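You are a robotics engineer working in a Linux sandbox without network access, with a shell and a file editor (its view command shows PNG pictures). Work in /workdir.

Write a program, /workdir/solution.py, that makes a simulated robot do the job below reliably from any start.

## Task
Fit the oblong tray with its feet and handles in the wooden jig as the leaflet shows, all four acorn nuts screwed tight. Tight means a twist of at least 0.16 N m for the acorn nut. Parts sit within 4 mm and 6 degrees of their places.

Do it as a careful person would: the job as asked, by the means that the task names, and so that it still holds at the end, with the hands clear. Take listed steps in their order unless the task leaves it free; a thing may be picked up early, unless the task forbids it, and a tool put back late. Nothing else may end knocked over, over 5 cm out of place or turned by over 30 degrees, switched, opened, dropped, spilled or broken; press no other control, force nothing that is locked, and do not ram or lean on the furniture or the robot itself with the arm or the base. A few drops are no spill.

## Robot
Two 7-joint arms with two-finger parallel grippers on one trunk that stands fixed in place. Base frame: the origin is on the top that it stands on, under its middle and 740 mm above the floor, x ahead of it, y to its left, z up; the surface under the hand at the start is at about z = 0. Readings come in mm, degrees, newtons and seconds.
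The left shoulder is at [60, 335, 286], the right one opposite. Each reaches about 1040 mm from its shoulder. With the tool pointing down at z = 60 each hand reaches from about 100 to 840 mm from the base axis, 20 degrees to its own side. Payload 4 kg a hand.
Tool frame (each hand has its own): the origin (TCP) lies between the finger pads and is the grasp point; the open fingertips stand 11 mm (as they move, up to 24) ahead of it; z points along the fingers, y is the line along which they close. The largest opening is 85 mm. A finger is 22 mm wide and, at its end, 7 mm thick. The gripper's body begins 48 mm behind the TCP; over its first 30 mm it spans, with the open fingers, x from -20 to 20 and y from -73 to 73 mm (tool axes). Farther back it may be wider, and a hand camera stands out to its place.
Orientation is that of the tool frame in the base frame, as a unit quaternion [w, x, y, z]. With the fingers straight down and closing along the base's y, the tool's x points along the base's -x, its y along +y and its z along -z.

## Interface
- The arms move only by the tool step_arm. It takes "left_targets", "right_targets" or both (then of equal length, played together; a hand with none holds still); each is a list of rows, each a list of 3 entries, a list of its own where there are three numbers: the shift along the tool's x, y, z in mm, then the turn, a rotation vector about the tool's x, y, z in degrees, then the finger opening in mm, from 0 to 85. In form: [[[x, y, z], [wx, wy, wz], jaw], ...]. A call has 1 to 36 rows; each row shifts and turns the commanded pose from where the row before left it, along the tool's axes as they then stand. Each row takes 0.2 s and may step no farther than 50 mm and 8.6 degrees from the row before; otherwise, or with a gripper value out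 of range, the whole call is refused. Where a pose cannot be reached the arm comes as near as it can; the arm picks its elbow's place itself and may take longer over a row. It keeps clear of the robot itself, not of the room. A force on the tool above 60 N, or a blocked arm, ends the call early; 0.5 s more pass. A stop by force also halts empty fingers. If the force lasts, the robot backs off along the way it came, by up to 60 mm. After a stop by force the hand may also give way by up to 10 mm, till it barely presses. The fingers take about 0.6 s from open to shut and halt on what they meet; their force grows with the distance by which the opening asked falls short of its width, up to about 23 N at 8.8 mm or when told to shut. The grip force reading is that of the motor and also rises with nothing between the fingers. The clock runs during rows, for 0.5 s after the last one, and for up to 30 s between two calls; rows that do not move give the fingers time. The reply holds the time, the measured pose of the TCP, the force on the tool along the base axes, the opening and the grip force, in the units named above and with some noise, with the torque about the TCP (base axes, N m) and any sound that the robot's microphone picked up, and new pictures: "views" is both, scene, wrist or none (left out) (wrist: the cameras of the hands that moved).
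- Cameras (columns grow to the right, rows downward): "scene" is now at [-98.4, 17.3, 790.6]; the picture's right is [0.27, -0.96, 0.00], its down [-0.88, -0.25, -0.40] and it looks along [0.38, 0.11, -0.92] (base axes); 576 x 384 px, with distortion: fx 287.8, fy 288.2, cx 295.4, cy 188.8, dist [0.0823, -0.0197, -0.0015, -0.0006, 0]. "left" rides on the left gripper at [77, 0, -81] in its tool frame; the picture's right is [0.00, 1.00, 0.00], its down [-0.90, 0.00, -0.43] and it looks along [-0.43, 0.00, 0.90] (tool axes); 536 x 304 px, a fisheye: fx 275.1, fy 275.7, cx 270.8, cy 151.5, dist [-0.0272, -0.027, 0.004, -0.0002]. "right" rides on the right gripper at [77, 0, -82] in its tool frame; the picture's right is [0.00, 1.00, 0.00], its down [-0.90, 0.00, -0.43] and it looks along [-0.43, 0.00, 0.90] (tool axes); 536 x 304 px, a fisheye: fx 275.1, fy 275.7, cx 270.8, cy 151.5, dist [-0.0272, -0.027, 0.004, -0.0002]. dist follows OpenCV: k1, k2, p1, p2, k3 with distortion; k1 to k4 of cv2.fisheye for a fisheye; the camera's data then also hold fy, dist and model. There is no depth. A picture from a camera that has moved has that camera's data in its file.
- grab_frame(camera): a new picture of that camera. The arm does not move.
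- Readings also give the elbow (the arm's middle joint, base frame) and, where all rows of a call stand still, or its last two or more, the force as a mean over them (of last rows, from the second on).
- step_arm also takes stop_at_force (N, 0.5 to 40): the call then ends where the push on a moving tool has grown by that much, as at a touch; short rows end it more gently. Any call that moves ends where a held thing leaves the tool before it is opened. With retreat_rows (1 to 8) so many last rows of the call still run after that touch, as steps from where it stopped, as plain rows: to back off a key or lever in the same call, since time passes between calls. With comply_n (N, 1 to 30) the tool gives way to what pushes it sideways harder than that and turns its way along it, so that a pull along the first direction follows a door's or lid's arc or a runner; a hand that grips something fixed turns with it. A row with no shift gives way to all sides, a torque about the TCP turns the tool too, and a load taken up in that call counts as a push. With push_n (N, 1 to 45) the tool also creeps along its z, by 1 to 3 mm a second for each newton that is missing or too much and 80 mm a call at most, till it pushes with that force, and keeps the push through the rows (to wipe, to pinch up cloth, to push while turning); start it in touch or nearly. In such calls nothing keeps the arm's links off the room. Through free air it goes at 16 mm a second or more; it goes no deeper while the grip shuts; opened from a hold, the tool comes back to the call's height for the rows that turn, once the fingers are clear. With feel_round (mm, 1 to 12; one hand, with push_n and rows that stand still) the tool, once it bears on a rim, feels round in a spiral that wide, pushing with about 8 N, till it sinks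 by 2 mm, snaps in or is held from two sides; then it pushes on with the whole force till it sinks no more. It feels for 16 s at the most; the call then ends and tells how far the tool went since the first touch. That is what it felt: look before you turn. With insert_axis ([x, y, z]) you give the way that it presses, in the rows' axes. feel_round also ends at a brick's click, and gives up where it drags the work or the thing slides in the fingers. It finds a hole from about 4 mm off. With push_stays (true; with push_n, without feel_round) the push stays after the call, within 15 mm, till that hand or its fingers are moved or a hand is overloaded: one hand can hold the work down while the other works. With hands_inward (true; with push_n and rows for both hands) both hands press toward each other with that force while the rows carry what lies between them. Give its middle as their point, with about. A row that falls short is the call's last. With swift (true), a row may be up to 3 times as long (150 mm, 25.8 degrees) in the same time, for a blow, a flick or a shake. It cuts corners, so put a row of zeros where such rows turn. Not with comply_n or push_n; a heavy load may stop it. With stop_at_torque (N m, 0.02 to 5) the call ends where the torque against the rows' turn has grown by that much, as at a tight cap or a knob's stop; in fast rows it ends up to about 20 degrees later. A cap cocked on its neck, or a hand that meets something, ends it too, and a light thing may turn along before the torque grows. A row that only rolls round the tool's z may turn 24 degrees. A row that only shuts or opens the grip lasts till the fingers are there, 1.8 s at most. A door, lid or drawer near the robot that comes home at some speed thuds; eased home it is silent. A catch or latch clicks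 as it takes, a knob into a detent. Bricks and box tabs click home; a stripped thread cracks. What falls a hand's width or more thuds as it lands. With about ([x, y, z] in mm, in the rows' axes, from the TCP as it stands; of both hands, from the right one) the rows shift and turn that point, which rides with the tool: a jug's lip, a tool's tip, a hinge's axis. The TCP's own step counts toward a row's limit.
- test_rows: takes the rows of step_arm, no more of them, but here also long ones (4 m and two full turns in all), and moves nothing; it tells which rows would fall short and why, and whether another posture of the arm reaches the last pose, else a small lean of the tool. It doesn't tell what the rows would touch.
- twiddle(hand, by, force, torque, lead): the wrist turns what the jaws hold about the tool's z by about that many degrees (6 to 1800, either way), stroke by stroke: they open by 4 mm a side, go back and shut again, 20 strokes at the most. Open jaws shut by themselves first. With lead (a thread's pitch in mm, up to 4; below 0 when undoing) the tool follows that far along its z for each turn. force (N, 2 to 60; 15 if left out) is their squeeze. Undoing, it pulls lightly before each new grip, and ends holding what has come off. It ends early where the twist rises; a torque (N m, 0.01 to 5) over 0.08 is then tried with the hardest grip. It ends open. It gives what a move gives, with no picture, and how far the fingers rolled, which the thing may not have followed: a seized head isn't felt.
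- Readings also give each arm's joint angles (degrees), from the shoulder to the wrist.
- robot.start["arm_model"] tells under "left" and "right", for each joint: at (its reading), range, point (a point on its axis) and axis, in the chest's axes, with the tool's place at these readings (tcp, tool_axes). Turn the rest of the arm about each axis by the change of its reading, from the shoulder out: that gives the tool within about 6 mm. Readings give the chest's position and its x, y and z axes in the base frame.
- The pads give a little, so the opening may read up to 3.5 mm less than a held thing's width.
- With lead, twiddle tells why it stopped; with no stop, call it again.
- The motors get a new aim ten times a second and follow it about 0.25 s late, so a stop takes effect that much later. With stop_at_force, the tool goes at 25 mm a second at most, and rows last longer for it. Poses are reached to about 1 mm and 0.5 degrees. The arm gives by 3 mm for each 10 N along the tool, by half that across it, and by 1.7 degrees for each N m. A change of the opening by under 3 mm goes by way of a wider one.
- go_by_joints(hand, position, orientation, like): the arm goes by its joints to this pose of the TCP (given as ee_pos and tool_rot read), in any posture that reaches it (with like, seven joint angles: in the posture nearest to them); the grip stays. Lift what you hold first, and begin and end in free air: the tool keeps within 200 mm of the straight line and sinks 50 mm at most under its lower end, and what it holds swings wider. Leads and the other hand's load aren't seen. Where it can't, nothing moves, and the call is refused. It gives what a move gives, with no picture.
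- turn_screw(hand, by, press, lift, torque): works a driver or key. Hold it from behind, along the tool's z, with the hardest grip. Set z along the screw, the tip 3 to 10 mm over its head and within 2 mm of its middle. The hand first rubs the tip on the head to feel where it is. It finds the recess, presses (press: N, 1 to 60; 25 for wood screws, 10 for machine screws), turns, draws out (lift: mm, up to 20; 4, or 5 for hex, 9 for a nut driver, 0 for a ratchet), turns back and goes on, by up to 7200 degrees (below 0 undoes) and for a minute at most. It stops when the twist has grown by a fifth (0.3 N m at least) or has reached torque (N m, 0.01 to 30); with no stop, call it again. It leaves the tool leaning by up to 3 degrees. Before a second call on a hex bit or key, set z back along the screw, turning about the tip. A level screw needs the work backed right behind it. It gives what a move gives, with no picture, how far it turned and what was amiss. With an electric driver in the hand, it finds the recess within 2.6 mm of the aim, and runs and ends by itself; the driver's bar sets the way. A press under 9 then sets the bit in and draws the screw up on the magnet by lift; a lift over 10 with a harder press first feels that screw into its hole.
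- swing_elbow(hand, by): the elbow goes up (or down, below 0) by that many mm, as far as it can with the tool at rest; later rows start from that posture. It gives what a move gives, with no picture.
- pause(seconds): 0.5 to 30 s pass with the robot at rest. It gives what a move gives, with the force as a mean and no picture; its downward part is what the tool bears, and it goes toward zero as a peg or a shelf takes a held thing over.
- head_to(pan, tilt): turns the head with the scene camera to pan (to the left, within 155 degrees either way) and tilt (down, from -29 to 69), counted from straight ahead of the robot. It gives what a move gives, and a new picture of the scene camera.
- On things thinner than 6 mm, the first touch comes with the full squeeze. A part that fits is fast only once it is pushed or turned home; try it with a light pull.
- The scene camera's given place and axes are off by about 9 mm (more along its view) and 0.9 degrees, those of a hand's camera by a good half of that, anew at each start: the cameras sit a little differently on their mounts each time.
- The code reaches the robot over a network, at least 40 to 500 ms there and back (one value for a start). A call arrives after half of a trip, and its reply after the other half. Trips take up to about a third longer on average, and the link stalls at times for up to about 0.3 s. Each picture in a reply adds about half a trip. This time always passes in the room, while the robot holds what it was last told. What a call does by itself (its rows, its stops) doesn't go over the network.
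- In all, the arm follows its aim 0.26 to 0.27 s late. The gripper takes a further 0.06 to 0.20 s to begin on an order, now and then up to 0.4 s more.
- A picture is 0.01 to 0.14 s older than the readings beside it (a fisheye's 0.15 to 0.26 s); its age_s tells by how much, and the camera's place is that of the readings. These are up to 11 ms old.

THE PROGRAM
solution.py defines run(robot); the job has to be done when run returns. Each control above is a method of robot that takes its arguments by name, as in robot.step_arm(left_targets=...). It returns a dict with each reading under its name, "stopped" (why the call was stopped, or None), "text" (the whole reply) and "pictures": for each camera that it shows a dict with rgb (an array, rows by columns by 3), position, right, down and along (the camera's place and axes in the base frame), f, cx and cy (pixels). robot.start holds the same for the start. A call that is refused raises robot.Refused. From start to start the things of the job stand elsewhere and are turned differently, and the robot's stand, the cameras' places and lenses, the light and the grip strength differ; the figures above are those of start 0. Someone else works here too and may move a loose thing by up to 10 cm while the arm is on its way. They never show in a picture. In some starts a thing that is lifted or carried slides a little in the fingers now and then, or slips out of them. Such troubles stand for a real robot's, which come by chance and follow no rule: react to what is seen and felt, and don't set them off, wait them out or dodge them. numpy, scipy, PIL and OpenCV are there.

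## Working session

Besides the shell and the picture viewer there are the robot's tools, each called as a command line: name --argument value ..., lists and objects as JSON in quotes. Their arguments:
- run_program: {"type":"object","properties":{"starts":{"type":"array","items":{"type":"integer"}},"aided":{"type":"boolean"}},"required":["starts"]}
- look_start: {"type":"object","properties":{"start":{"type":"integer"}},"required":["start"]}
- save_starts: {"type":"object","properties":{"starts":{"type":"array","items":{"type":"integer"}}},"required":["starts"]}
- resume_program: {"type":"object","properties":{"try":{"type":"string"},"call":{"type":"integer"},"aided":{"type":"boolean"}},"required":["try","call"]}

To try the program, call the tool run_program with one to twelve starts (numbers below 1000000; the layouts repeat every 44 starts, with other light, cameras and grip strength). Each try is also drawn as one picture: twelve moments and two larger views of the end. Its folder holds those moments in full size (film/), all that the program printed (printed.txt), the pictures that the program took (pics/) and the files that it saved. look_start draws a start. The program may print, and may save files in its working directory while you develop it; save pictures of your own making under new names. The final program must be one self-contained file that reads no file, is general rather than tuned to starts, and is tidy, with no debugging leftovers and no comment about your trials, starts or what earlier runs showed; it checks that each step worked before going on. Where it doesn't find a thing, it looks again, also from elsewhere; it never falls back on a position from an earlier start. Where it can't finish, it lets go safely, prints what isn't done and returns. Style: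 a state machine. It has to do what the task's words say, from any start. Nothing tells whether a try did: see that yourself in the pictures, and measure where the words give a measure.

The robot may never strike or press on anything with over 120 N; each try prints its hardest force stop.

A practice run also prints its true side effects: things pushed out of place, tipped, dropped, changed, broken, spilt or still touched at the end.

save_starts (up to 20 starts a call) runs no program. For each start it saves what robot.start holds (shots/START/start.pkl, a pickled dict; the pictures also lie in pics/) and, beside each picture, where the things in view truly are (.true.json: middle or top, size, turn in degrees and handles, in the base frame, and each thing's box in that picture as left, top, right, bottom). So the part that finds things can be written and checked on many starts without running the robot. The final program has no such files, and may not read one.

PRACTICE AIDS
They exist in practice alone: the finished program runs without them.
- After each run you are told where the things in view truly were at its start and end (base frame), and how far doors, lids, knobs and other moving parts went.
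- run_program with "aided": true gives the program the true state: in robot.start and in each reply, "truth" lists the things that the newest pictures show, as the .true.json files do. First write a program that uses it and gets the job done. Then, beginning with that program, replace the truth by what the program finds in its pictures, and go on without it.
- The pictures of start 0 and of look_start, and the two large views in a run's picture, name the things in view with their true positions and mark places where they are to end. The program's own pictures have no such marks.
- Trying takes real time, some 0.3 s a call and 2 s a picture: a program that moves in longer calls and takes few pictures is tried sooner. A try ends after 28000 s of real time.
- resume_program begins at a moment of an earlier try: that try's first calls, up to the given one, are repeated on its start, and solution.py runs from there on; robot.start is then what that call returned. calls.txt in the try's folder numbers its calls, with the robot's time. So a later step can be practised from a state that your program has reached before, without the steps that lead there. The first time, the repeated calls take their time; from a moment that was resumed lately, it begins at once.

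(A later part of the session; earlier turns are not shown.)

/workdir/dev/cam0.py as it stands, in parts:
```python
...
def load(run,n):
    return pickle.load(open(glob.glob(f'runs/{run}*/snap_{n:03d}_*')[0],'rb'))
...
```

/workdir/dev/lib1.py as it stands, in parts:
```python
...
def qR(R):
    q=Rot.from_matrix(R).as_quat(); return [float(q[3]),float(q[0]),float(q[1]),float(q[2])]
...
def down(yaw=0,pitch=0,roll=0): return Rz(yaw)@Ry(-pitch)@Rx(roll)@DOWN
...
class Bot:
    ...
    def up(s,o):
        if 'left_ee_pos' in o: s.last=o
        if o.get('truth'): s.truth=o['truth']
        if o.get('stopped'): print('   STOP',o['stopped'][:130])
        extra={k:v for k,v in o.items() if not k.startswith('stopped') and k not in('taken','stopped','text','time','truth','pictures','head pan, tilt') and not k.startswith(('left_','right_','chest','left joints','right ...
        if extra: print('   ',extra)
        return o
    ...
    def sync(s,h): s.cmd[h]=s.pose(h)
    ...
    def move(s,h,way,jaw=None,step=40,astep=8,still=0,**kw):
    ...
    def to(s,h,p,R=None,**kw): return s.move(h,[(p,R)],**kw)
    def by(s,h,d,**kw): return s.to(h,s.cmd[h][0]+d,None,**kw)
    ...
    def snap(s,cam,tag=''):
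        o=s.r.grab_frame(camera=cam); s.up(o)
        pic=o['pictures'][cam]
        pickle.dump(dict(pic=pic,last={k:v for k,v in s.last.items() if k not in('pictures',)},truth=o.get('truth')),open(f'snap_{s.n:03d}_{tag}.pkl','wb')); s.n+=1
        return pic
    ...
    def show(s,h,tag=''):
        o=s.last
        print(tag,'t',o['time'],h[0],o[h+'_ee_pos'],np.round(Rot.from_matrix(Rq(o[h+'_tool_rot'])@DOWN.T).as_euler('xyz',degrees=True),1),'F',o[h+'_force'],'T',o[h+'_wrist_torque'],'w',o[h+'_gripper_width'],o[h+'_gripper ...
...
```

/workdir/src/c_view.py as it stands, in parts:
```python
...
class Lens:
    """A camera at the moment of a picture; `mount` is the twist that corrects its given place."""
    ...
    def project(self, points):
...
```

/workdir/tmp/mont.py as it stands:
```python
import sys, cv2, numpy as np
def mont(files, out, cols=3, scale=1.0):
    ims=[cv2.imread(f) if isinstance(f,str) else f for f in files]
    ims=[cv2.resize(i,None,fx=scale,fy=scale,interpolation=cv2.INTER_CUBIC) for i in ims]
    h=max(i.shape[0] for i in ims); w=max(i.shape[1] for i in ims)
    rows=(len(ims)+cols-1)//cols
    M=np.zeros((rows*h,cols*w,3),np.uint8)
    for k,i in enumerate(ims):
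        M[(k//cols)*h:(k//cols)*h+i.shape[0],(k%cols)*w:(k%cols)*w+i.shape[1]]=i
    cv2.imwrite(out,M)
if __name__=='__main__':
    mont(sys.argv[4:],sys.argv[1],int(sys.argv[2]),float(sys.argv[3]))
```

resume_program --try "017_start0" --call 270 --aided true

```text
start 0: the program ran to its end; ended at 794 s after 111 calls; force stops 0; side effects: ft nut0 is still touched; picture: runs/020_start0/film.png
truly, at the start (base frame, mm): tray foot middle [242.0, 104.0, 24.0], turned -92.0 degrees; tray foot middle [261.0, 17.0, 24.0], turned 95.0 degrees; tray foot middle [348.0, -113.0, 24.0], turned -56.0 degrees; tray foot middle [526.0, -305.0, 24.0], turned 172.0 degrees; oblong tray middle [326.0, 377.0, 12.0], turned 25.0 degrees; tray handle middle [105.0, -205.0, 25.0], turned -114.0 degrees; tray handle middle [208.0, -333.0, 25.0], turned 89.0 degrees; acorn nut middle [520.0, -188.0, 15.0], turned -7.0 degrees; acorn nut middle [257.0, -146.0, 15.0], turned 94.0 degrees; acorn nut middle [532.0, -20.0, 15.0], turned -94.0 degrees; acorn nut middle [516.0, -109.0, 15.0], turned -133.0 degrees; leaflet middle [717.0, 136.0, 133.0], turned -88.0 degrees
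truly, at the end (base frame, mm): tray foot middle [432.0, 152.0, 35.0], turned -90.0 degrees; tray foot middle [328.0, 152.0, 35.0], turned 90.0 degrees; tray foot middle [328.0, -52.0, 35.0], turned -180.0 degrees; oblong tray middle [379.0, 49.0, 55.0], turned -90.0 degrees; tray handle middle [105.0, -205.0, 25.0], turned -114.0 degrees; tray handle middle [380.0, -53.0, 71.0], turned 90.0 degrees; acorn nut middle [432.0, -52.0, 65.0], turned 0.0 degrees; acorn nut middle [257.0, -146.0, 15.0], turned 94.0 degrees; acorn nut middle [532.0, -20.0, 15.0], turned -94.0 degrees; acorn nut middle [516.0, -109.0, 15.0], turned -133.0 degrees; leaflet middle [717.0, 136.0, 133.0], turned -88.0 degrees
ommanded pose is now the measured one
undo th 0.12 t 756.3 r [432.0, -52.1, 77.4] [  0.   -0.1 -15.9] F [-0.8, 0.4, 1.0] T [-0.02, -0.05, 0.1] w 23.7 22.7
   acorn nut [432.0, -52.0, 64.0] -33.0 0 [50.0, 79.0]
before t 759.9 r [432.0, -52.1, 78.2] [  0.   -0.1 -15.9] F [0.0, 0.3, -0.3] T [-0.11, 0.01, 0.03] w 23.7 22.5
   STOP stopped in row 3 (right hand): the torque grew by the amount asked; the commanded pose is now the measured one
undo th 0.14 t 761.0 r [432.1, -52.1, 78.2] [  0.   -0.1 -15.2] F [0.1, -0.8, 1.1] T [-0.01, -0.02, 0.16] w 23.7 22.4
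   acorn nut [432.0, -52.0, 64.0] -33.0 0 [50.0, 79.0]
before t 764.3 r [432.1, -52.1, 77.2] [  0.   -0.1 -16.2] F [-0.6, -0.4, -0.8] T [-0.01, 0.0, 0.01] w 23.3 22.9
   STOP stopped in row 3 (right hand): the torque grew by the amount asked; the commanded pose is now the measured one
undo th 0.16 t 765.5 r [432.1, -52.1, 77.2] [  0.   -0.1 -15.5] F [0.4, 0.3, 0.8] T [-0.02, 0.03, 0.1] w 23.3 22.4
   acorn nut [432.0, -52.0, 64.0] -33.0 0 [50.0, 79.0]
before t 768.8 r [432.0, -51.9, 77.3] [  0.   -0.2 -16.4] F [-1.1, 0.1, 0.4] T [-0.08, -0.03, 0.02] w 23.4 23.0
   STOP stopped in row 3 (right hand): the torque grew by the amount asked; the commanded pose is now the measured one
undo th 0.18 t 770.0 r [432.1, -51.9, 77.3] [  0.   -0.2 -15.3] F [0.6, 0.0, 0.4] T [-0.02, 0.0, 0.16] w 23.4 22.9
   acorn nut [432.0, -52.0, 64.0] -33.0 0 [50.0, 79.0]
before t 773.5 r [432.2, -51.9, 77.5] [  0.   -0.2 -16.3] F [-1.3, 0.2, 0.3] T [-0.08, 0.03, -0.02] w 23.7 22.8
   STOP stopped in row 3 (right hand): the torque grew by the amount asked; the commanded pose is now the measured one
undo th 0.2 t 774.8 r [432.4, -51.9, 77.4] [  0.   -0.2 -14.6] F [1.0, -0.5, 0.3] T [-0.05, 0.02, 0.08] w 23.7 23.0
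   acorn nut [432.0, -52.0, 64.0] -33.0 0 [50.0, 79.0]
before t 778.4 r [431.9, -51.8, 77.4] [  0.   -0.2 -16.4] F [-0.6, 0.1, -0.9] T [0.06, 0.03, -0.04] w 23.7 22.7
   STOP stopped in row 4 (right hand): the torque grew by the amount asked; the commanded pose is now the measured one
undo th 0.22 t 780.2 r [432.2, -51.9, 77.4] [  0.   -0.2 -13.7] F [0.0, -0.3, 0.2] T [0.01, 0.02, 0.03] w 23.7 22.6
   acorn nut [432.0, -52.0, 64.0] -33.0 0 [50.0, 79.0]
before t 784.0 r [432.1, -51.9, 77.3] [  0.   -0.2 -16. ] F [0.3, 2.0, -1.1] T [-0.01, -0.03, 0.03] w 23.5 23.0
undo th 0.24 t 793.5 r [432.1, -51.8, 77.4] [ 0.   0.  19.8] F [-1.2, 2.7, -0.2] T [-0.02, 0.01, -0.03] w 23.5 22.8
   acorn nut [432.0, -52.0, 65.0] 0.0 0 [50.0, 79.0]
```

```bash
cd /workdir; cat runs/020_start0/printed.txt | cut -c1-150 | grep -v '^before'
```

```text
   acorn nut [432.0, -52.0, 64.0] -8.0 0 [50.0, 79.0]
   STOP stopped in row 2 (right hand): the torque grew by the amount asked; the commanded pose is now the measured one
th 0.04 t 672.0 r [431.7, -52.3, 77.9] [-0.3 -0.1 43.5] F [0.3, 1.0, 0.0] T [-0.01, 0.02, -0.06] w 23.4 22.7
   acorn nut [432.0, -52.0, 64.0] -9.0 0 [50.0, 79.0]
   STOP stopped in row 3 (right hand): the torque grew by the amount asked; the commanded pose is now the measured one
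th 0.06 t 676.6 r [431.5, -52.3, 76.8] [-0.1  0.1 43.4] F [-0.3, -0.2, 0.6] T [0.0, 0.01, -0.04] w 23.3 22.7
   acorn nut [432.0, -52.0, 64.0] -9.0 0 [50.0, 79.0]
   STOP stopped in row 3 (right hand): the torque grew by the amount asked; the commanded pose is now the measured one
th 0.08 t 681.8 r [432.3, -51.8, 78.0] [-0.1  0.1 43.1] F [-0.6, -0.3, -0.2] T [0.0, -0.03, -0.05] w 23.6 22.7
   acorn nut [432.0, -52.0, 64.0] -10.0 0 [50.0, 79.0]
   STOP stopped in row 3 (right hand): the torque grew by the amount asked; the commanded pose is now the measured one
th 0.1 t 686.4 r [432.1, -52.0, 77.9] [-0.1  0.  43.1] F [-0.3, -0.4, 0.1] T [0.01, 0.02, -0.06] w 23.5 22.4
   acorn nut [432.0, -52.0, 64.0] -11.0 0 [50.0, 79.0]
   STOP stopped in row 7 (right hand): the torque grew by the amount asked; the commanded pose is now the measured one
th 0.12 t 693.0 r [432.2, -52.0, 77.8] [-0.1  0.  38.8] F [0.2, 0.5, 0.0] T [0.02, 0.02, -0.1] w 23.8 22.8
   acorn nut [432.0, -52.0, 64.0] -16.0 0 [50.0, 79.0]
   STOP stopped in row 6 (right hand): the torque grew by the amount asked; the commanded pose is now the measured one
th 0.14 t 699.8 r [432.2, -52.0, 77.8] [-0.1  0.1 39.2] F [-1.2, -0.3, 0.0] T [0.03, -0.01, -0.03] w 23.6 22.8
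   acorn nut [432.0, -52.0, 64.0] -21.0 0 [50.0, 79.0]
   STOP stopped in row 3 (right hand): the torque grew by the amount asked; the commanded pose is now the measured one
th 0.16 t 704.3 r [432.1, -51.8, 77.4] [-0.1  0.1 42.8] F [-0.4, -0.6, -0.8] T [0.0, 0.02, -0.11] w 23.5 23.3
   acorn nut [432.0, -52.0, 64.0] -22.0 0 [50.0, 79.0]
   STOP stopped in row 3 (right hand): the torque grew by the amount asked; the commanded pose is now the measured one
th 0.18 t 708.9 r [432.0, -51.8, 77.3] [-0.1  0.1 42.7] F [0.4, 0.4, 0.0] T [-0.04, 0.0, -0.03] w 23.5 22.7
   acorn nut [432.0, -52.0, 64.0] -24.0 0 [50.0, 79.0]
   STOP stopped in row 3 (right hand): the torque grew by the amount asked; the commanded pose is now the measured one
th 0.2 t 714.1 r [432.0, -51.9, 77.3] [ 0.   0.1 42.7] F [-0.8, 0.7, -0.3] T [-0.03, -0.02, -0.06] w 23.3 23.2
   acorn nut [432.0, -52.0, 64.0] -25.0 0 [50.0, 79.0]
   STOP stopped in row 3 (right hand): the torque grew by the amount asked; the commanded pose is now the measured one
th 0.22 t 719.4 r [432.0, -51.9, 77.2] [-0.1  0.1 41.9] F [-1.0, 1.3, -0.4] T [0.01, -0.02, -0.08] w 23.5 22.9
   acorn nut [432.0, -52.0, 64.0] -27.0 0 [50.0, 79.0]
   STOP stopped in row 4 (right hand): the torque grew by the amount asked; the commanded pose is now the measured one
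th 0.24 t 724.8 r [432.1, -51.8, 77.2] [ 0.   0.1 41.8] F [0.4, 0.9, -0.7] T [-0.03, 0.02, -0.02] w 23.7 22.4
   acorn nut [432.0, -52.0, 64.0] -29.0 0 [50.0, 79.0]
   STOP stopped in row 6 (right hand): the torque grew by the amount asked; the commanded pose is now the measured one
th 0.26 t 730.7 r [432.1, -51.8, 77.1] [ 0.   0.1 40. ] F [0.5, -0.5, -0.1] T [-0.03, 0.02, -0.13] w 23.5 22.4
   acorn nut [432.0, -52.0, 64.0] -31.0 0 [50.0, 79.0]
   STOP stopped in row 8 (right hand): the torque grew by the amount asked; the commanded pose is now the measured one
th 0.28 t 737.7 r [431.7, -52.2, 76.9] [-0.1  0.1 38.1] F [-1.1, -0.1, 0.3] T [0.06, 0.0, -0.18] w 23.6 23.3
   acorn nut [432.0, -52.0, 64.0] -33.0 0 [50.0, 79.0]
   STOP stopped in row 10 (right hand): the torque grew by the amount asked; the commanded pose is now the measured one
th 0.3 t 745.4 r [432.3, -52.1, 77.4] [-0.3 -0.  36. ] F [-0.1, -0.1, 0.5] T [-0.02, 0.03, -0.11] w 23.7 23.2
   acorn nut [432.0, -52.0, 64.0] -33.0 0 [50.0, 79.0]
   STOP stopped in row 2 (right hand): the torque grew by the amount asked; the commanded pose is now the measured one
undo th 0.1 t 751.7 r [432.0, -52.1, 77.5] [  0.   -0.1 -15.3] F [0.4, -0.4, -0.4] T [0.03, -0.01, 0.15] w 23.7 22.8
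   acorn nut [432.0, -52.0, 64.0] -33.0 0 [50.0, 79.0]
   STOP stopped in row 3 (right hand): the torque grew by the amount asked; the commanded pose is now the measured one
undo th 0.12 t 756.3 r [432.0, -52.1, 77.4] [  0.   -0.1 -15.9] F [-0.8, 0.4, 1.0] T [-0.02, -0.05, 0.1] w 23.7 22.7
   acorn nut [432.0, -52.0, 64.0] -33.0 0 [50.0, 79.0]
   STOP stopped in row 3 (right hand): the torque grew by the amount asked; the commanded pose is now the measured one
undo th 0.14 t 761.0 r [432.1, -52.1, 78.2] [  0.   -0.1 -15.2] F [0.1, -0.8, 1.1] T [-0.01, -0.02, 0.16] w 23.7 22.4
   acorn nut [432.0, -52.0, 64.0] -33.0 0 [50.0, 79.0]
   STOP stopped in row 3 (right hand): the torque grew by the amount asked; the commanded pose is now the measured one
undo th 0.16 t 765.5 r [432.1, -52.1, 77.2] [  0.   -0.1 -15.5] F [0.4, 0.3, 0.8] T [-0.02, 0.03, 0.1] w 23.3 22.4
   acorn nut [432.0, -52.0, 64.0] -33.0 0 [50.0, 79.0]
   STOP stopped in row 3 (right hand): the torque grew by the amount asked; the commanded pose is now the measured one
undo th 0.18 t 770.0 r [432.1, -51.9, 77.3] [  0.   -0.2 -15.3] F [0.6, 0.0, 0.4] T [-0.02, 0.0, 0.16] w 23.4 22.9
   acorn nut [432.0, -52.0, 64.0] -33.0 0 [50.0, 79.0]
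   STOP stopped in row 3 (right hand): the torque grew by the amount asked; the commanded pose is now the measured one
undo th 0.2 t 774.8 r [432.4, -51.9, 77.4] [  0.   -0.2 -14.6] F [1.0, -0.5, 0.3] T [-0.05, 0.02, 0.08] w 23.7 23.0
   acorn nut [432.0, -52.0, 64.0] -33.0 0 [50.0, 79.0]
   STOP stopped in row 4 (right hand): the torque grew by the amount asked; the commanded pose is now the measured one
undo th 0.22 t 780.2 r [432.2, -51.9, 77.4] [  0.   -0.2 -13.7] F [0.0, -0.3, 0.2] T [0.01, 0.02, 0.03] w 23.7 22.6
   acorn nut [432.0, -52.0, 64.0] -33.0 0 [50.0, 79.0]
undo th 0.24 t 793.5 r [432.1, -51.8, 77.4] [ 0.   0.  19.8] F [-1.2, 2.7, -0.2] T [-0.02, 0.01, -0.03] w 23.5 22.8
   acorn nut [432.0, -52.0, 65.0] 0.0 0 [50.0, 79.0]
```

```bash
cd /workdir; cat tmp/ba.py; python - <<'EOF'
import json,numpy as np,glob,pickle
for s in range(30):
    th={}
    for f in glob.glob(f'shots/{s}/pics/*.true.json'):
        for t in json.load(open(f))['things']: th[(t['name'],tuple(t['centre']))]=t
    tr=[t for t in th.values() if 'oblong' in t['name']]; lf=[t for t in th.values() if 'leaf' in t['name']]
    st=pickle.load(open(f'shots/{s}/start.pkl','rb'))
    print(s,'tray',[(t['centre'][:2],t['yaw'],t['size']) for t in tr],'leaf',[(t['centre'][:2],t['yaw'],t['size']) for t in lf],len(th),st['chest position'],st['head pan, tilt'])
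st=pickle.load(open('shots/0/start.pkl','rb')); print(st['arm_model'])
EOF
```

```text
import sys; sys.path[:0]=['dev','tmp']
from cam0 import *; from mont import mont
from scipy.optimize import least_squares
from scipy.ndimage import map_coordinates
np.set_printoptions(precision=2,suppress=True,linewidth=150)
def square(cx,cy,hx,hy,z,n,inset):
    P=[];N=[]
    for (ax,sg) in((0,1),(0,-1),(1,1),(1,-1)):
        h=(hx,hy); t=np.linspace(-h[1-ax]+inset,h[1-ax]-inset,n)
        p=np.zeros((n,3)); p[:,ax]=sg*h[ax]; p[:,1-ax]=t; p+=[cx,cy,z]; nn=np.zeros((n,3)); nn[:,ax]=sg
        P.append(p);N.append(nn)
    return np.vstack(P),np.vstack(N)
def model(q):
    x,y,a,z,L,W,pa,pb,s=q
    P,N=square(0,0,L/2,W/2,z,24,5); pol=[-np.ones(len(P))];Ps=[P];Ns=[N]
    for i in(1,-1):
        for j in(1,-1):
            p,n=square(i*pa,j*pb,s/2,s/2,z,4,4);Ps.append(p);Ns.append(n);pol.append(np.ones(len(p)))
    R=Rot.from_euler('z',a,degrees=True).as_matrix()
    return np.vstack(Ps)@R.T+[x,y,0],np.vstack(Ns)@R.T,np.concatenate(pol)
def fmask():
    m=np.ones((304,536),np.uint8)
    for poly in ([(160,195),(185,195),(192,245),(180,304),(25,304),(55,255),(105,250),(135,208)],[(352,195),(395,195),(410,212),(435,250),(490,255),(510,304),(365,304),(345,245)]):
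        cv2.fillPoly(m,[np.array(poly)],0)
    return m
M=fmask()
def search(cam,g,P,N,pol,rng):
    uv=cam.proj(P); T=np.cross(N,[0,0,1]); t=cam.proj(P+T)-uv; t/=np.linalg.norm(t,axis=1)[:,None]
    n=np.stack([t[:,1],-t[:,0]],1); n*=np.sign(np.sum(n*(cam.proj(P+N)-uv),1))[:,None]
    s=np.arange(-rng-1,rng+1.01,0.25)
    pts=uv[:,None,None]+n[:,None,None]*s[None,:,None,None]+t[:,None,None]*np.array([-1,0,1])[None,None,:,None]
    v=map_coordinates(g,[pts[...,1],pts[...,0]],order=3,mode='nearest',prefilter=False).mean(2)
    d=(v[:,4:]-v[:,:-4])*pol[:,None]; ss=s[2:-2]
    k=np.clip(d.argmax(1),1,len(ss)-2); i=np.arange(len(k)); a,b,c=d[i,k-1],d[i,k],d[i,k+1]
    off=ss[k]+0.25*np.clip(0.5*(a-c)/(a-2*b+c-1e-9),-1,1)
    ok=(b>3)&(b>=a)&(b>=c)&(uv[:,0]>5)&(uv[:,0]<530)&(uv[:,1]>4)&(uv[:,1]<300)
    ok&=M[np.clip(uv[:,1].astype(int),0,303),np.clip(uv[:,0].astype(int),0,535)]>0
    ok&=np.hypot(uv[:,0]-270,uv[:,1]-151)<270
    return uv+n*off[:,None],n,ok,b
def run(ids,nc,q0,c0):
    pics=[load(*n)["pic"] for n in ids]; gs=[p['rgb'].astype(np.float32).mean(2) for p in pics]
    x=np.concatenate([q0,c0,np.zeros(nc-6)])
    for it,rng in enumerate((14,10,5,3,2,1.5,1.5)):
        P,N,pol=model(x[:9]); obs=[search(Cam(p,x[9:]),g,P,N,pol,rng) for p,g in zip(pics,gs)]
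        if it<2:
            obs=[(t,n,ok&(pol<0),b) for t,n,ok,b in obs]
        def res(x,split=False):
            P=model(x[:9])[0]; r=[np.sum((Cam(p,x[9:]).proj(P)-t)*n,1)[ok] for p,(t,n,ok,b) in zip(pics,obs)]
            return r if split else np.concatenate(r+[(x[4:9]-q0[4:9])*(10 if it<2 else 0.001)])
        x=least_squares(res,x,loss='cauchy',f_scale=max(0.3,rng/6)).x
    print(x[:9],x[9:]); print('med',np.array([np.median(np.abs(r)) for r in res(x,True)]))
    # per-view jig pose
    for p,(t,n,ok,b) in zip(pics,obs):
        c=Cam(p,x[9:]); f=lambda d:np.sum((c.proj(model(x[:9]+np.r_[d,np.zeros(5)])[0])-t)*n,1)[ok]
        print(least_squares(f,np.zeros(4),loss='cauchy',f_scale=.3).x,end=' ')
    print()
    return x
if __name__=='__main__':
    q0=np.array([388,47,90,16,268,158,101,51,23.])
    for ids in(range(0,12),range(19,31)):
        for nc in(6,9): run(ids,nc,q0)
0 tray [([326.0, 377.0], 25.0, [300.0, 200.0, 24.0])] leaf [([717.0, 136.0], -88.0, [420.0, 193.0, 265.0])] 12 [-0.0, 0.1, 285.7] [15.7, 66.4]
1 tray [([896.0, 149.0], 19.0, [300.0, 200.0, 24.0])] leaf [([628.0, -308.0], 178.0, [420.0, 193.0, 265.0])] 12 [0.1, -0.0, 285.8] [-18.8, 65.5]
2 tray [([385.0, 423.0], -41.0, [300.0, 200.0, 24.0])] leaf [([696.0, 60.0], -88.0, [420.0, 193.0, 265.0])] 12 [0.1, 0.1, 285.8] [18.0, 57.4]
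3 tray [([334.0, 384.0], -50.0, [300.0, 200.0, 24.0])] leaf [([675.0, 95.0], -89.0, [420.0, 193.0, 265.0])] 12 [-0.1, -0.1, 285.8] [7.1, 63.2]
4 tray [([813.0, 128.0], -142.0, [300.0, 200.0, 24.0])] leaf [([541.0, -350.0], 176.0, [420.0, 193.0, 265.0])] 12 [-0.1, 0.0, 285.8] [-8.8, 55.5]
5 tray [([861.0, 153.0], 22.0, [300.0, 200.0, 24.0])] leaf [([636.0, -327.0], -174.0, [420.0, 193.0, 265.0])] 12 [0.1, 0.1, 285.9] [-5.3, 58.1]
6 tray [([389.0, 469.0], -162.0, [300.0, 200.0, 24.0])] leaf [([701.0, 300.0], -95.0, [420.0, 193.0, 265.0])] 12 [-0.1, -0.1, 285.7] [20.7, 62.5]
7 tray [([937.0, 143.0], -42.0, [300.0, 200.0, 24.0])] leaf [([561.0, -304.0], 177.0, [420.0, 193.0, 265.0])] 12 [-0.1, 0.1, 285.9] [10.9, 55.3]
8 tray [([873.0, 14.0], 69.0, [300.0, 200.0, 24.0])] leaf [([549.0, -299.0], 178.0, [420.0, 193.0, 265.0])] 12 [-0.1, 0.1, 285.9] [26.8, 55.6]
9 tray [([400.0, 376.0], -32.0, [300.0, 200.0, 24.0])] leaf [([655.0, -27.0], -90.0, [420.0, 193.0, 265.0])] 12 [-0.1, -0.0, 285.8] [13.3, 57.3]
10 tray [([205.0, -97.0], -79.0, [300.0, 200.0, 24.0])] leaf [([378.0, 353.0], -4.0, [420.0, 193.0, 265.0])] 12 [-0.0, -0.1, 285.9] [-6.5, 57.9]
11 tray [([895.0, 3.0], -117.0, [300.0, 200.0, 24.0])] leaf [([565.0, -371.0], -179.0, [420.0, 193.0, 265.0])] 12 [0.0, 0.2, 285.9] [19.5, 61.6]
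12 tray [([327.0, 312.0], 93.0, [300.0, 200.0, 24.0])] leaf [([654.0, -51.0], -91.0, [420.0, 193.0, 265.0])] 12 [-0.1, -0.1, 285.7] [-4.0, 64.1]
13 tray [([864.0, 69.0], -112.0, [300.0, 200.0, 24.0])] leaf [([708.0, -250.0], 178.0, [420.0, 193.0, 265.0])] 12 [0.0, 0.1, 285.8] [27.9, 60.1]
14 tray [([397.0, 376.0], -104.0, [300.0, 200.0, 24.0])] leaf [([613.0, -63.0], -81.0, [420.0, 193.0, 265.0])] 12 [0.1, 0.1, 285.8] [1.5, 60.5]
15 tray [([787.0, 11.0], 113.0, [300.0, 200.0, 24.0])] leaf [([475.0, -360.0], 179.0, [420.0, 193.0, 265.0])] 11 [-0.1, 0.0, 285.9] [0.2, 64.2]
16 tray [([346.0, 424.0], 81.0, [300.0, 200.0, 24.0])] leaf [([613.0, 184.0], -96.0, [420.0, 193.0, 265.0])] 12 [-0.1, 0.2, 285.8] [3.9, 62.5]
17 tray [([288.0, 229.0], -168.0, [300.0, 200.0, 24.0])] leaf [([584.0, -12.0], -86.0, [420.0, 193.0, 265.0])] 12 [-0.1, 0.1, 285.8] [-16.6, 68.8]
18 tray [([359.0, 434.0], -1.0, [300.0, 200.0, 24.0])] leaf [([632.0, 33.0], -89.0, [420.0, 193.0, 265.0])] 12 [0.1, 0.1, 285.8] [11.0, 66.2]
19 tray [([305.0, 351.0], 9.0, [300.0, 200.0, 24.0])] leaf [([692.0, 109.0], -91.0, [420.0, 193.0, 265.0])] 12 [-0.1, -0.1, 285.8] [7.2, 60.6]
20 tray [([914.0, -70.0], -178.0, [300.0, 200.0, 24.0])] leaf [([480.0, -347.0], 179.0, [420.0, 193.0, 265.0])] 12 [-0.2, -0.2, 285.6] [-1.8, 56.7]
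21 tray [([938.0, 37.0], 3.0, [300.0, 200.0, 24.0])] leaf [([598.0, -291.0], -179.0, [420.0, 193.0, 265.0])] 12 [0.1, 0.0, 285.9] [0.9, 56.6]
22 tray [([292.0, 363.0], -63.0, [300.0, 200.0, 24.0])] leaf [([589.0, 38.0], -85.0, [420.0, 193.0, 265.0])] 12 [0.0, -0.1, 285.9] [4.5, 64.6]
23 tray [([877.0, 19.0], -121.0, [300.0, 200.0, 24.0])] leaf [([641.0, -353.0], -180.0, [420.0, 193.0, 265.0])] 12 [0.0, -0.1, 285.8] [13.6, 53.4]
24 tray [([382.0, 388.0], 179.0, [300.0, 200.0, 24.0])] leaf [([705.0, 69.0], -88.0, [420.0, 193.0, 265.0])] 12 [0.0, 0.0, 285.8] [-0.4, 59.2]
25 tray [([895.0, 166.0], 40.0, [300.0, 200.0, 24.0])] leaf [([628.0, -289.0], -174.0, [420.0, 193.0, 265.0])] 12 [0.1, -0.1, 285.8] [8.1, 55.5]
26 tray [([386.0, 373.0], 167.0, [300.0, 200.0, 24.0])] leaf [([705.0, 40.0], -87.0, [420.0, 193.0, 265.0])] 12 [0.1, 0.1, 285.8] [7.7, 62.3]
27 tray [([366.0, 451.0], -82.0, [300.0, 200.0, 24.0])] leaf [([655.0, 165.0], -93.0, [420.0, 193.0, 265.0])] 12 [0.3, -0.1, 285.9] [11.1, 64.7]
28 tray [([380.0, 321.0], 91.0, [300.0, 200.0, 24.0])] leaf [([700.0, 46.0], -89.0, [420.0, 193.0, 265.0])] 12 [0.1, 0.1, 285.7] [-4.0, 67.7]
29 tray [([890.0, 82.0], -64.0, [300.0, 200.0, 24.0])] leaf [([725.0, -222.0], -177.0, [420.0, 193.0, 265.0])] 12 [0.0, -0.0, 285.9] [-11.7, 59.0]
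{'left': {'at': [-0.17, 22.5, -42.72, 80.97, 15.13, 82.3, 137.7], 'range': [[-175.0, 175.0], [-126.0, 126.0], [-175.0, 175.0], [2.0, 145.0], [-175.0, 175.0], [-117.0, 117.0], [-175.0, 175.0]], 'point': [[60.0, 330.0, -128.3], [60.0, 335.4, 0.0], [140.5, 342.0, 194.4], [217.0, 337.5, 390.4], [365.7, 193.6, 364.4], [443.1, 122.8, 350.4], [443.1, 122.4, 182.9]], 'axis': [[0.0, 0.0, -1.0], [-0.003, 1.0, 0.0], [0.3826, 0.0011, 0.9239], [0.6246, 0.7366, -0.2596], [0.7324, -0.6678, -0.1326], [0.6737, 0.739, -0.0009], [0.0004, -0.0015, -1.0]], 'slides': [False, False, False, False, False, False, False], 'tcp': [443.1, 122.2, 40.9], 'tool_axes': [[-1.0, 0.0009, -0.0004], [0.0009, 1.0, -0.0015], [0.0004, -0.0015, -1.0]]}, 'right': {'at': [-43.09, 38.63, -85.6, 92.0, 38.65, 85.64, 135.25], 'range': [[-175.0, 175.0], [-126.0, 126.0], [-175.0, 175.0], [2.0, 145.0], [-175.0, 175.0], [-117.0, 117.0], [-175.0, 175.0]], 'point': [[60.0, -330.0, -128.3], [56.3, -333.9, 0.0], [147.9, -428.3, 164.4], [240.5, -514.3, 332.7], [384.9, -364.3, 321.0], [459.8, -289.8, 313.0], [459.9, -289.7, 145.6]], 'axis': [[0.0, 0.0, 1.0], [0.6831, 0.7303, 0.0], [-0.4559, 0.4265, -0.7812], [-0.5164, 0.5881, 0.6225], [-0.7086, -0.7016, 0.0752], [-0.7037, 0.7105, -0.0005], [-0.001, -0.0003, 1.0]], 'slides': [False, False, False, False, False, False, False], 'tcp': [460.0, -289.6, 3.5], 'tool_axes': [[-1.0, 0.0005, -0.001], [0.0005, 1.0, 0.0003], [0.001, 0.0003, -1.0]]}}
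```

```bash
cd /workdir; python tmp/mont.py tmp/m.png 3 1 shots/{1,4,7,10,13,20,21,29,17}/pics/000_scene.png
```

```text
(no output)
```

View /workdir/tmp/m.png

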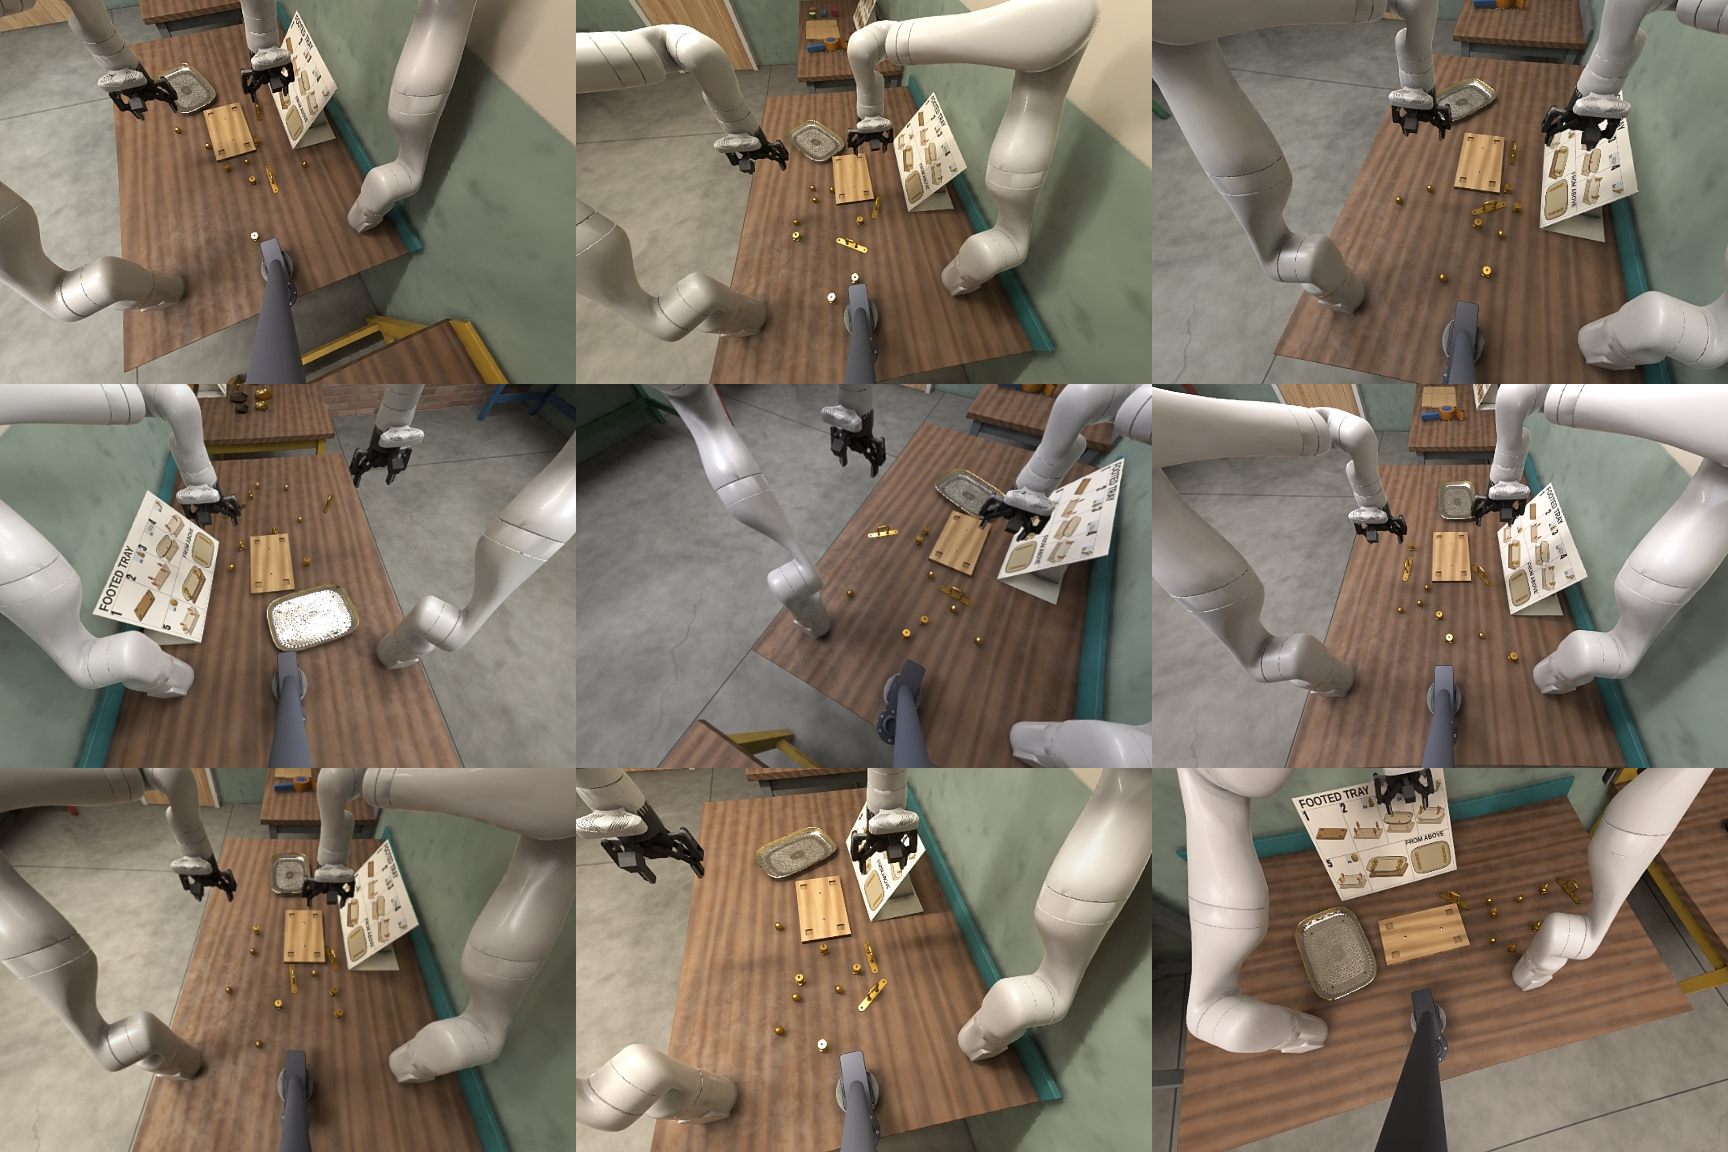

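```bash
cd /workdir; cat dev/cam0.py; cat > tmp/wall.py <<'EOF'
import sys,pickle,numpy as np,cv2
exec(open('src/a_head.py').read()); exec(open('src/b_shapes.py').read()); exec(open('src/c_view.py').read())
sys.path.insert(0,'tmp'); from mont import mont
ims=[]
for s in (1,29,4,13,20,10):
    st=pickle.load(open(f'shots/{s}/start.pkl','rb')); p=st['pictures']['scene']; L=Lens(p)
    for z in (0,-740):
        xs=np.arange(1300,-500,-4.); ys=np.arange(900,-900,-4.)
        P=np.stack(np.broadcast_arrays(xs[:,None],ys[None,:],z),-1); uv=L.project(P).astype(np.float32)
        im=cv2.remap(p['rgb'],uv[...,0],uv[...,1],cv2.INTER_LINEAR)
        for y in (-400,-500,-600,400,500,600): c=int((900-y)/4); im[::4,c]=(255,0,0)
        ims.append(im[...,::-1])
mont(ims,'tmp/m.png',4,1)
EOF
python tmp/wall.py; cat tmp/mont.py
```

```text
import numpy as np, cv2, pickle, glob
from scipy.spatial.transform import Rotation as Rot
class Cam:
    def __init__(s,pic,corr=None):
        s.pic=pic; s.rgb=pic['rgb']; s.p=np.array(pic['position'],float)
        R=np.array([pic['right'],pic['down'],pic['along']],float).T
        u,_,v=np.linalg.svd(R); s.R=u@v
        s.f=np.array([pic['f'],pic['fy']]); s.c=np.array([pic['cx'],pic['cy']]); s.k=np.array(pic['dist'],float); s.fish=pic['model']=='fisheye'
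        if corr is not None:
            s.p=s.p+s.R@corr[:3]; s.R=s.R@Rot.from_rotvec(np.radians(corr[3:6])).as_matrix()
            if len(corr)>6: s.f=s.f*(1+corr[6]/100); 
            if len(corr)>7: s.c=s.c+corr[7:9]
    def proj(s,P):
        Q=(np.asarray(P,float)-s.p)@s.R
        if s.fish:
            r=np.hypot(Q[...,0],Q[...,1])+1e-9; t=np.arctan2(r,Q[...,2]); t2=t*t; k=s.k
            d=t*(1+t2*(k[0]+t2*(k[1]+t2*(k[2]+t2*k[3]))))
            return Q[...,:2]*(d/r)[...,None]*s.f+s.c
        x=Q[...,0]/Q[...,2];y=Q[...,1]/Q[...,2];r2=x*x+y*y;k=s.k
        g=1+r2*(k[0]+r2*(k[1]+r2*k[4]))
        return np.stack([x*g+2*k[2]*x*y+k[3]*(r2+2*x*x),y*g+k[2]*(r2+2*y*y)+2*k[3]*x*y],-1)*s.f+s.c
    def ray(s,uv):
        m=(np.asarray(uv,float)-s.c)/s.f; d=np.linalg.norm(m,axis=-1)+1e-12; t=d.copy(); k=s.k
        for _ in range(12):
            t2=t*t; t=d/(1+t2*(k[0]+t2*(k[1]+t2*(k[2]+t2*k[3]))))
        return np.concatenate([m*(np.sin(t)/d)[...,None],np.cos(t)[...,None]],-1)@s.R.T
    def hit(s,uv,z):
        r=s.ray(uv); return s.p+r*((z-s.p[2])/r[...,2])[...,None]
    def rect(s,c,yaw,z,size,res):
        a=np.radians(yaw); u=np.arange(-size[0]/2,size[0]/2+1e-6,res); v=np.arange(size[1]/2,-size[1]/2-1e-6,-res)
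        U,V=np.meshgrid(u,v); P=np.stack([c[0]+U*np.cos(a)-V*np.sin(a),c[1]+U*np.sin(a)+V*np.cos(a),0*U+z],-1)
        m=s.proj(P).astype(np.float32); return cv2.remap(s.rgb,m[...,0],m[...,1],cv2.INTER_CUBIC)
def load(run,n):
    return pickle.load(open(glob.glob(f'runs/{run}*/snap_{n:03d}_*')[0],'rb'))
def grid(im,res,step=10):
    im=im.copy(); h,w=im.shape[:2]
    for i in np.arange(-30,31)*step:
        x=int(round((w-1)/2+i/res)); y=int(round((h-1)/2+i/res)); L=14 if i%50==0 else 6
        cv2.line(im,(x,0),(x,L),(0,255,0)); cv2.line(im,(0,y),(L,y),(0,255,0))
    return im
import sys, cv2, numpy as np
def mont(files, out, cols=3, scale=1.0):
    ims=[cv2.imread(f) if isinstance(f,str) else f for f in files]
    ims=[cv2.resize(i,None,fx=scale,fy=scale,interpolation=cv2.INTER_CUBIC) for i in ims]
    h=max(i.shape[0] for i in ims); w=max(i.shape[1] for i in ims)
    rows=(len(ims)+cols-1)//cols
    M=np.zeros((rows*h,cols*w,3),np.uint8)
    for k,i in enumerate(ims):
        M[(k//cols)*h:(k//cols)*h+i.shape[0],(k%cols)*w:(k%cols)*w+i.shape[1]]=i
    cv2.imwrite(out,M)
if __name__=='__main__':
    mont(sys.argv[4:],sys.argv[1],int(sys.argv[2]),float(sys.argv[3]))
```

View /workdir/tmp/m.png

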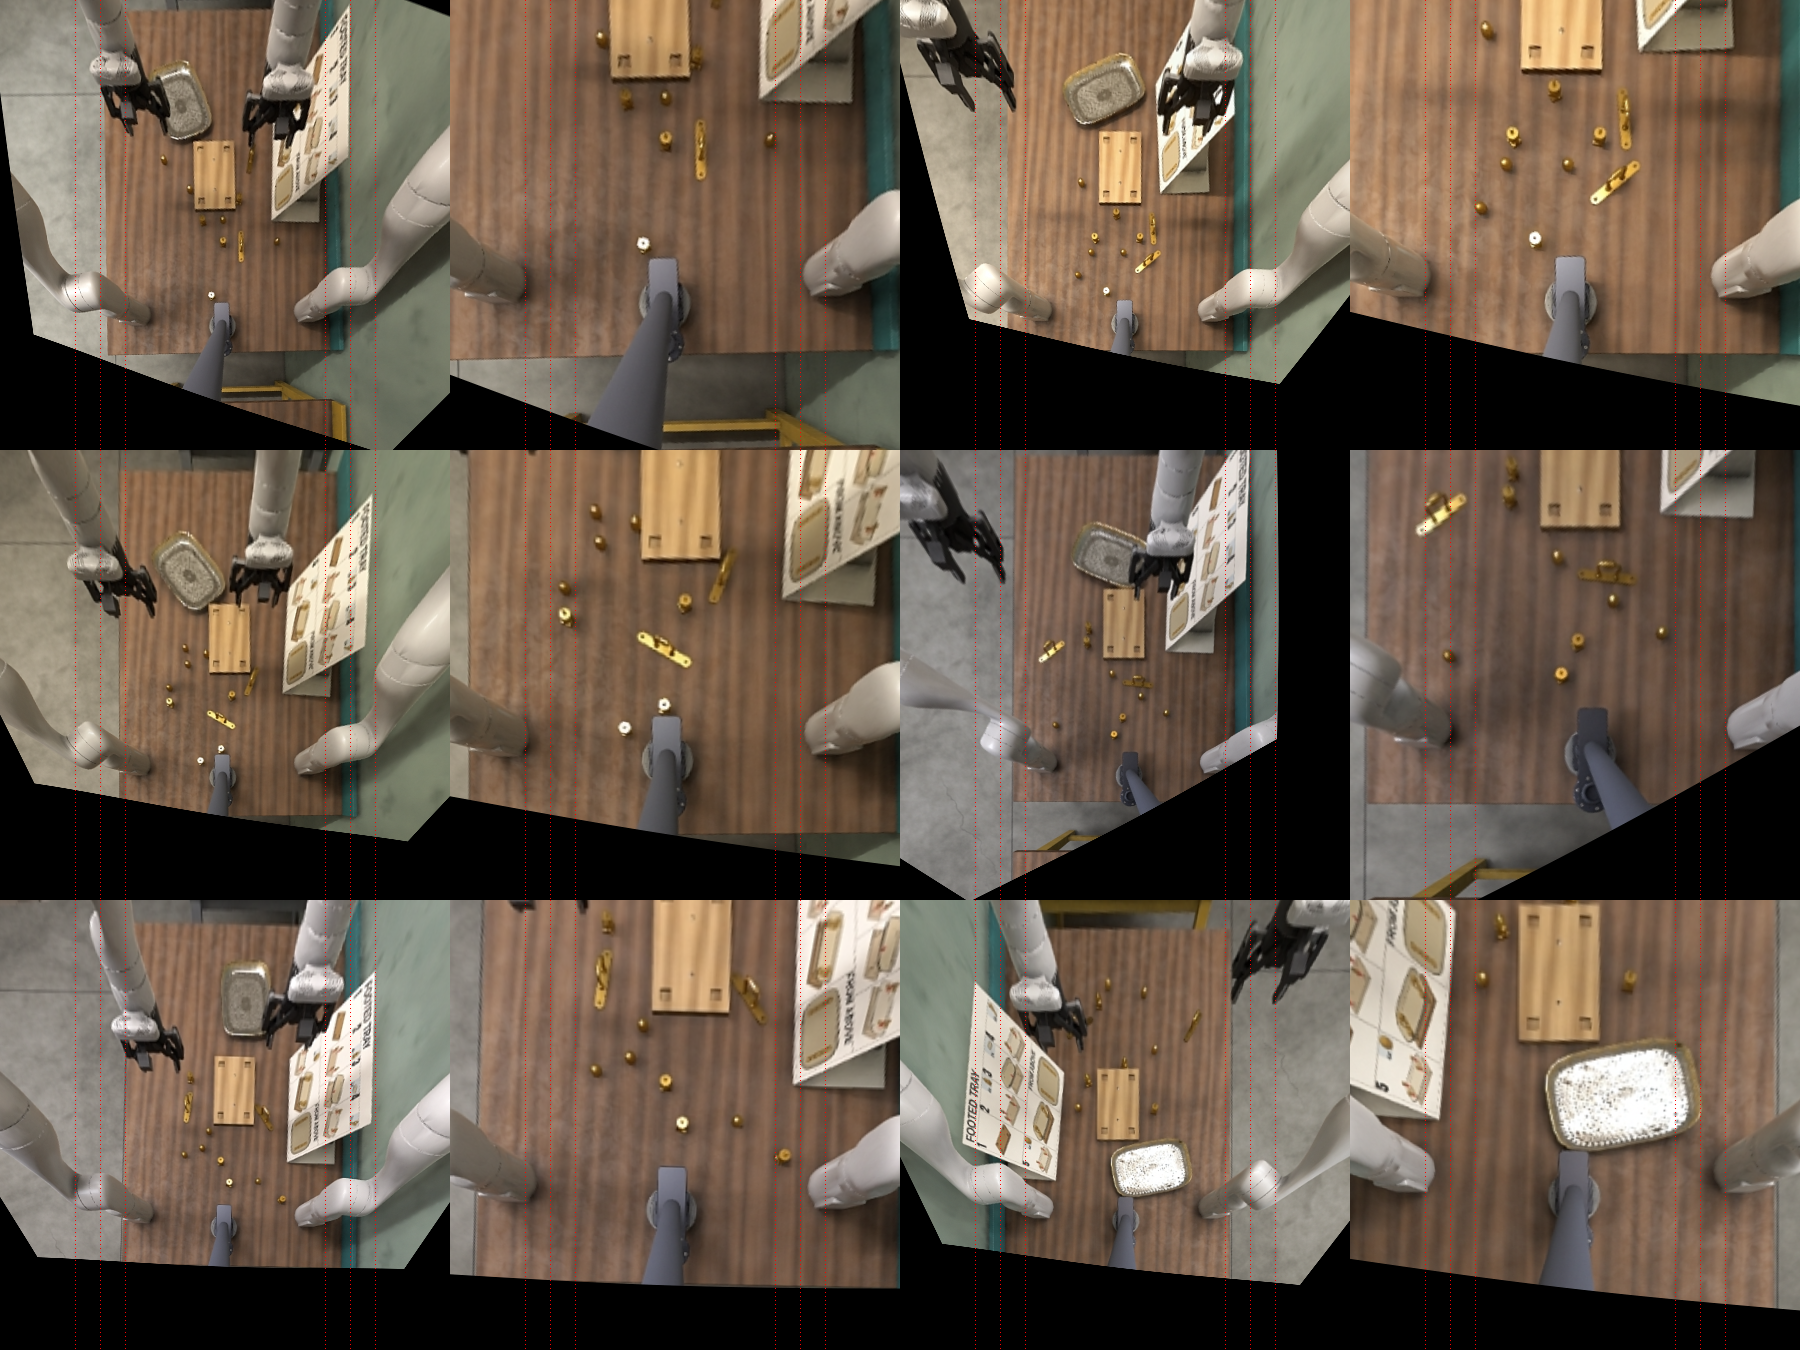

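```bash
cd /workdir; cat > dev/e19.py <<'EOF'
def run(robot):
    b=Bot(robot); h='right'
    def j(tag): print(tag,np.array(b.last[h+'_joint angles']),b.last[h+'_elbow'],round(b.last['time'],1))
    b.to('left',[350,450,330],down(20))
    b.to(h,[430,-200,300],down(-30)); j('start')
    o=b.up(robot.swing_elbow(hand=h,by=300)); j('swing'); print(o['text'][-200:])
    for yaw in range(-60,-331,-30): b.to(h,[430,-200,300],down(yaw),astep=15); j(f'yaw {yaw}')
    for yaw in range(-300,-1,30): b.to(h,[430,-200,300],down(yaw),astep=15); j(f'yaw {yaw}')
    b.to(h,[430,-200,300],down(-90),astep=15); j('-90')
    o=b.up(robot.swing_elbow(hand=h,by=300)); j('swing')
    for p in([430,-50,200],[430,100,200],[430,-100,200],[430,-300,200],[350,-450,200],[400,-300,200],[600,-300,200],[400,-200,200]): b.to(h,p); j(f'p {p}')
    o=b.up(robot.swing_elbow(hand=h,by=300)); j('swing')
    o=b.up(robot.pause(seconds=5)); j('pause')
    b.by(h,[0,0,5],step=0.25); j('slow')
    for r in (30,-30,0): b.to(h,b.cmd[h][0],down(-90,0,r)); j(f'roll {r}')
    for r in (30,-30,0): b.to(h,b.cmd[h][0],down(-90,r,0)); j(f'pitch {r}')
    o=b.up(robot.go_by_joints(hand=h,position=[430,-100,300],orientation=qR(down(-90)),like=[32,30,0,95,0,55,58])); j('joints'); b.sync(h); b.show(h)
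    o=b.up(robot.go_by_joints(hand=h,position=[430,-100,300],orientation=qR(down(-270)),like=[32,30,0,95,0,55,-122])); j('joints'); b.sync(h); b.show(h)
    b.to(h,[430,-100,300],down(-180),jaw=30)
    b.to('left',[430,330,330],down(90)); 
    b.move('left',[([430,270,330],down(90)),([430,150,250],down(90,-110+0,0))][:1])
    b.to('left',[400,230,230],down(90,-75),still=4); b.show('left'); b.snap('left','side')
    b.to(h,[430,-100,300],down(-90),still=4); b.snap('left','front')
    b.to(h,[430,-100,300],down(-270),still=4,astep=15); b.snap('left','back')
EOF
cat dev/lib1.py dev/e19.py | sed 's/astep=15/astep=8/g' > solution.py
```

```text
(no output)
```

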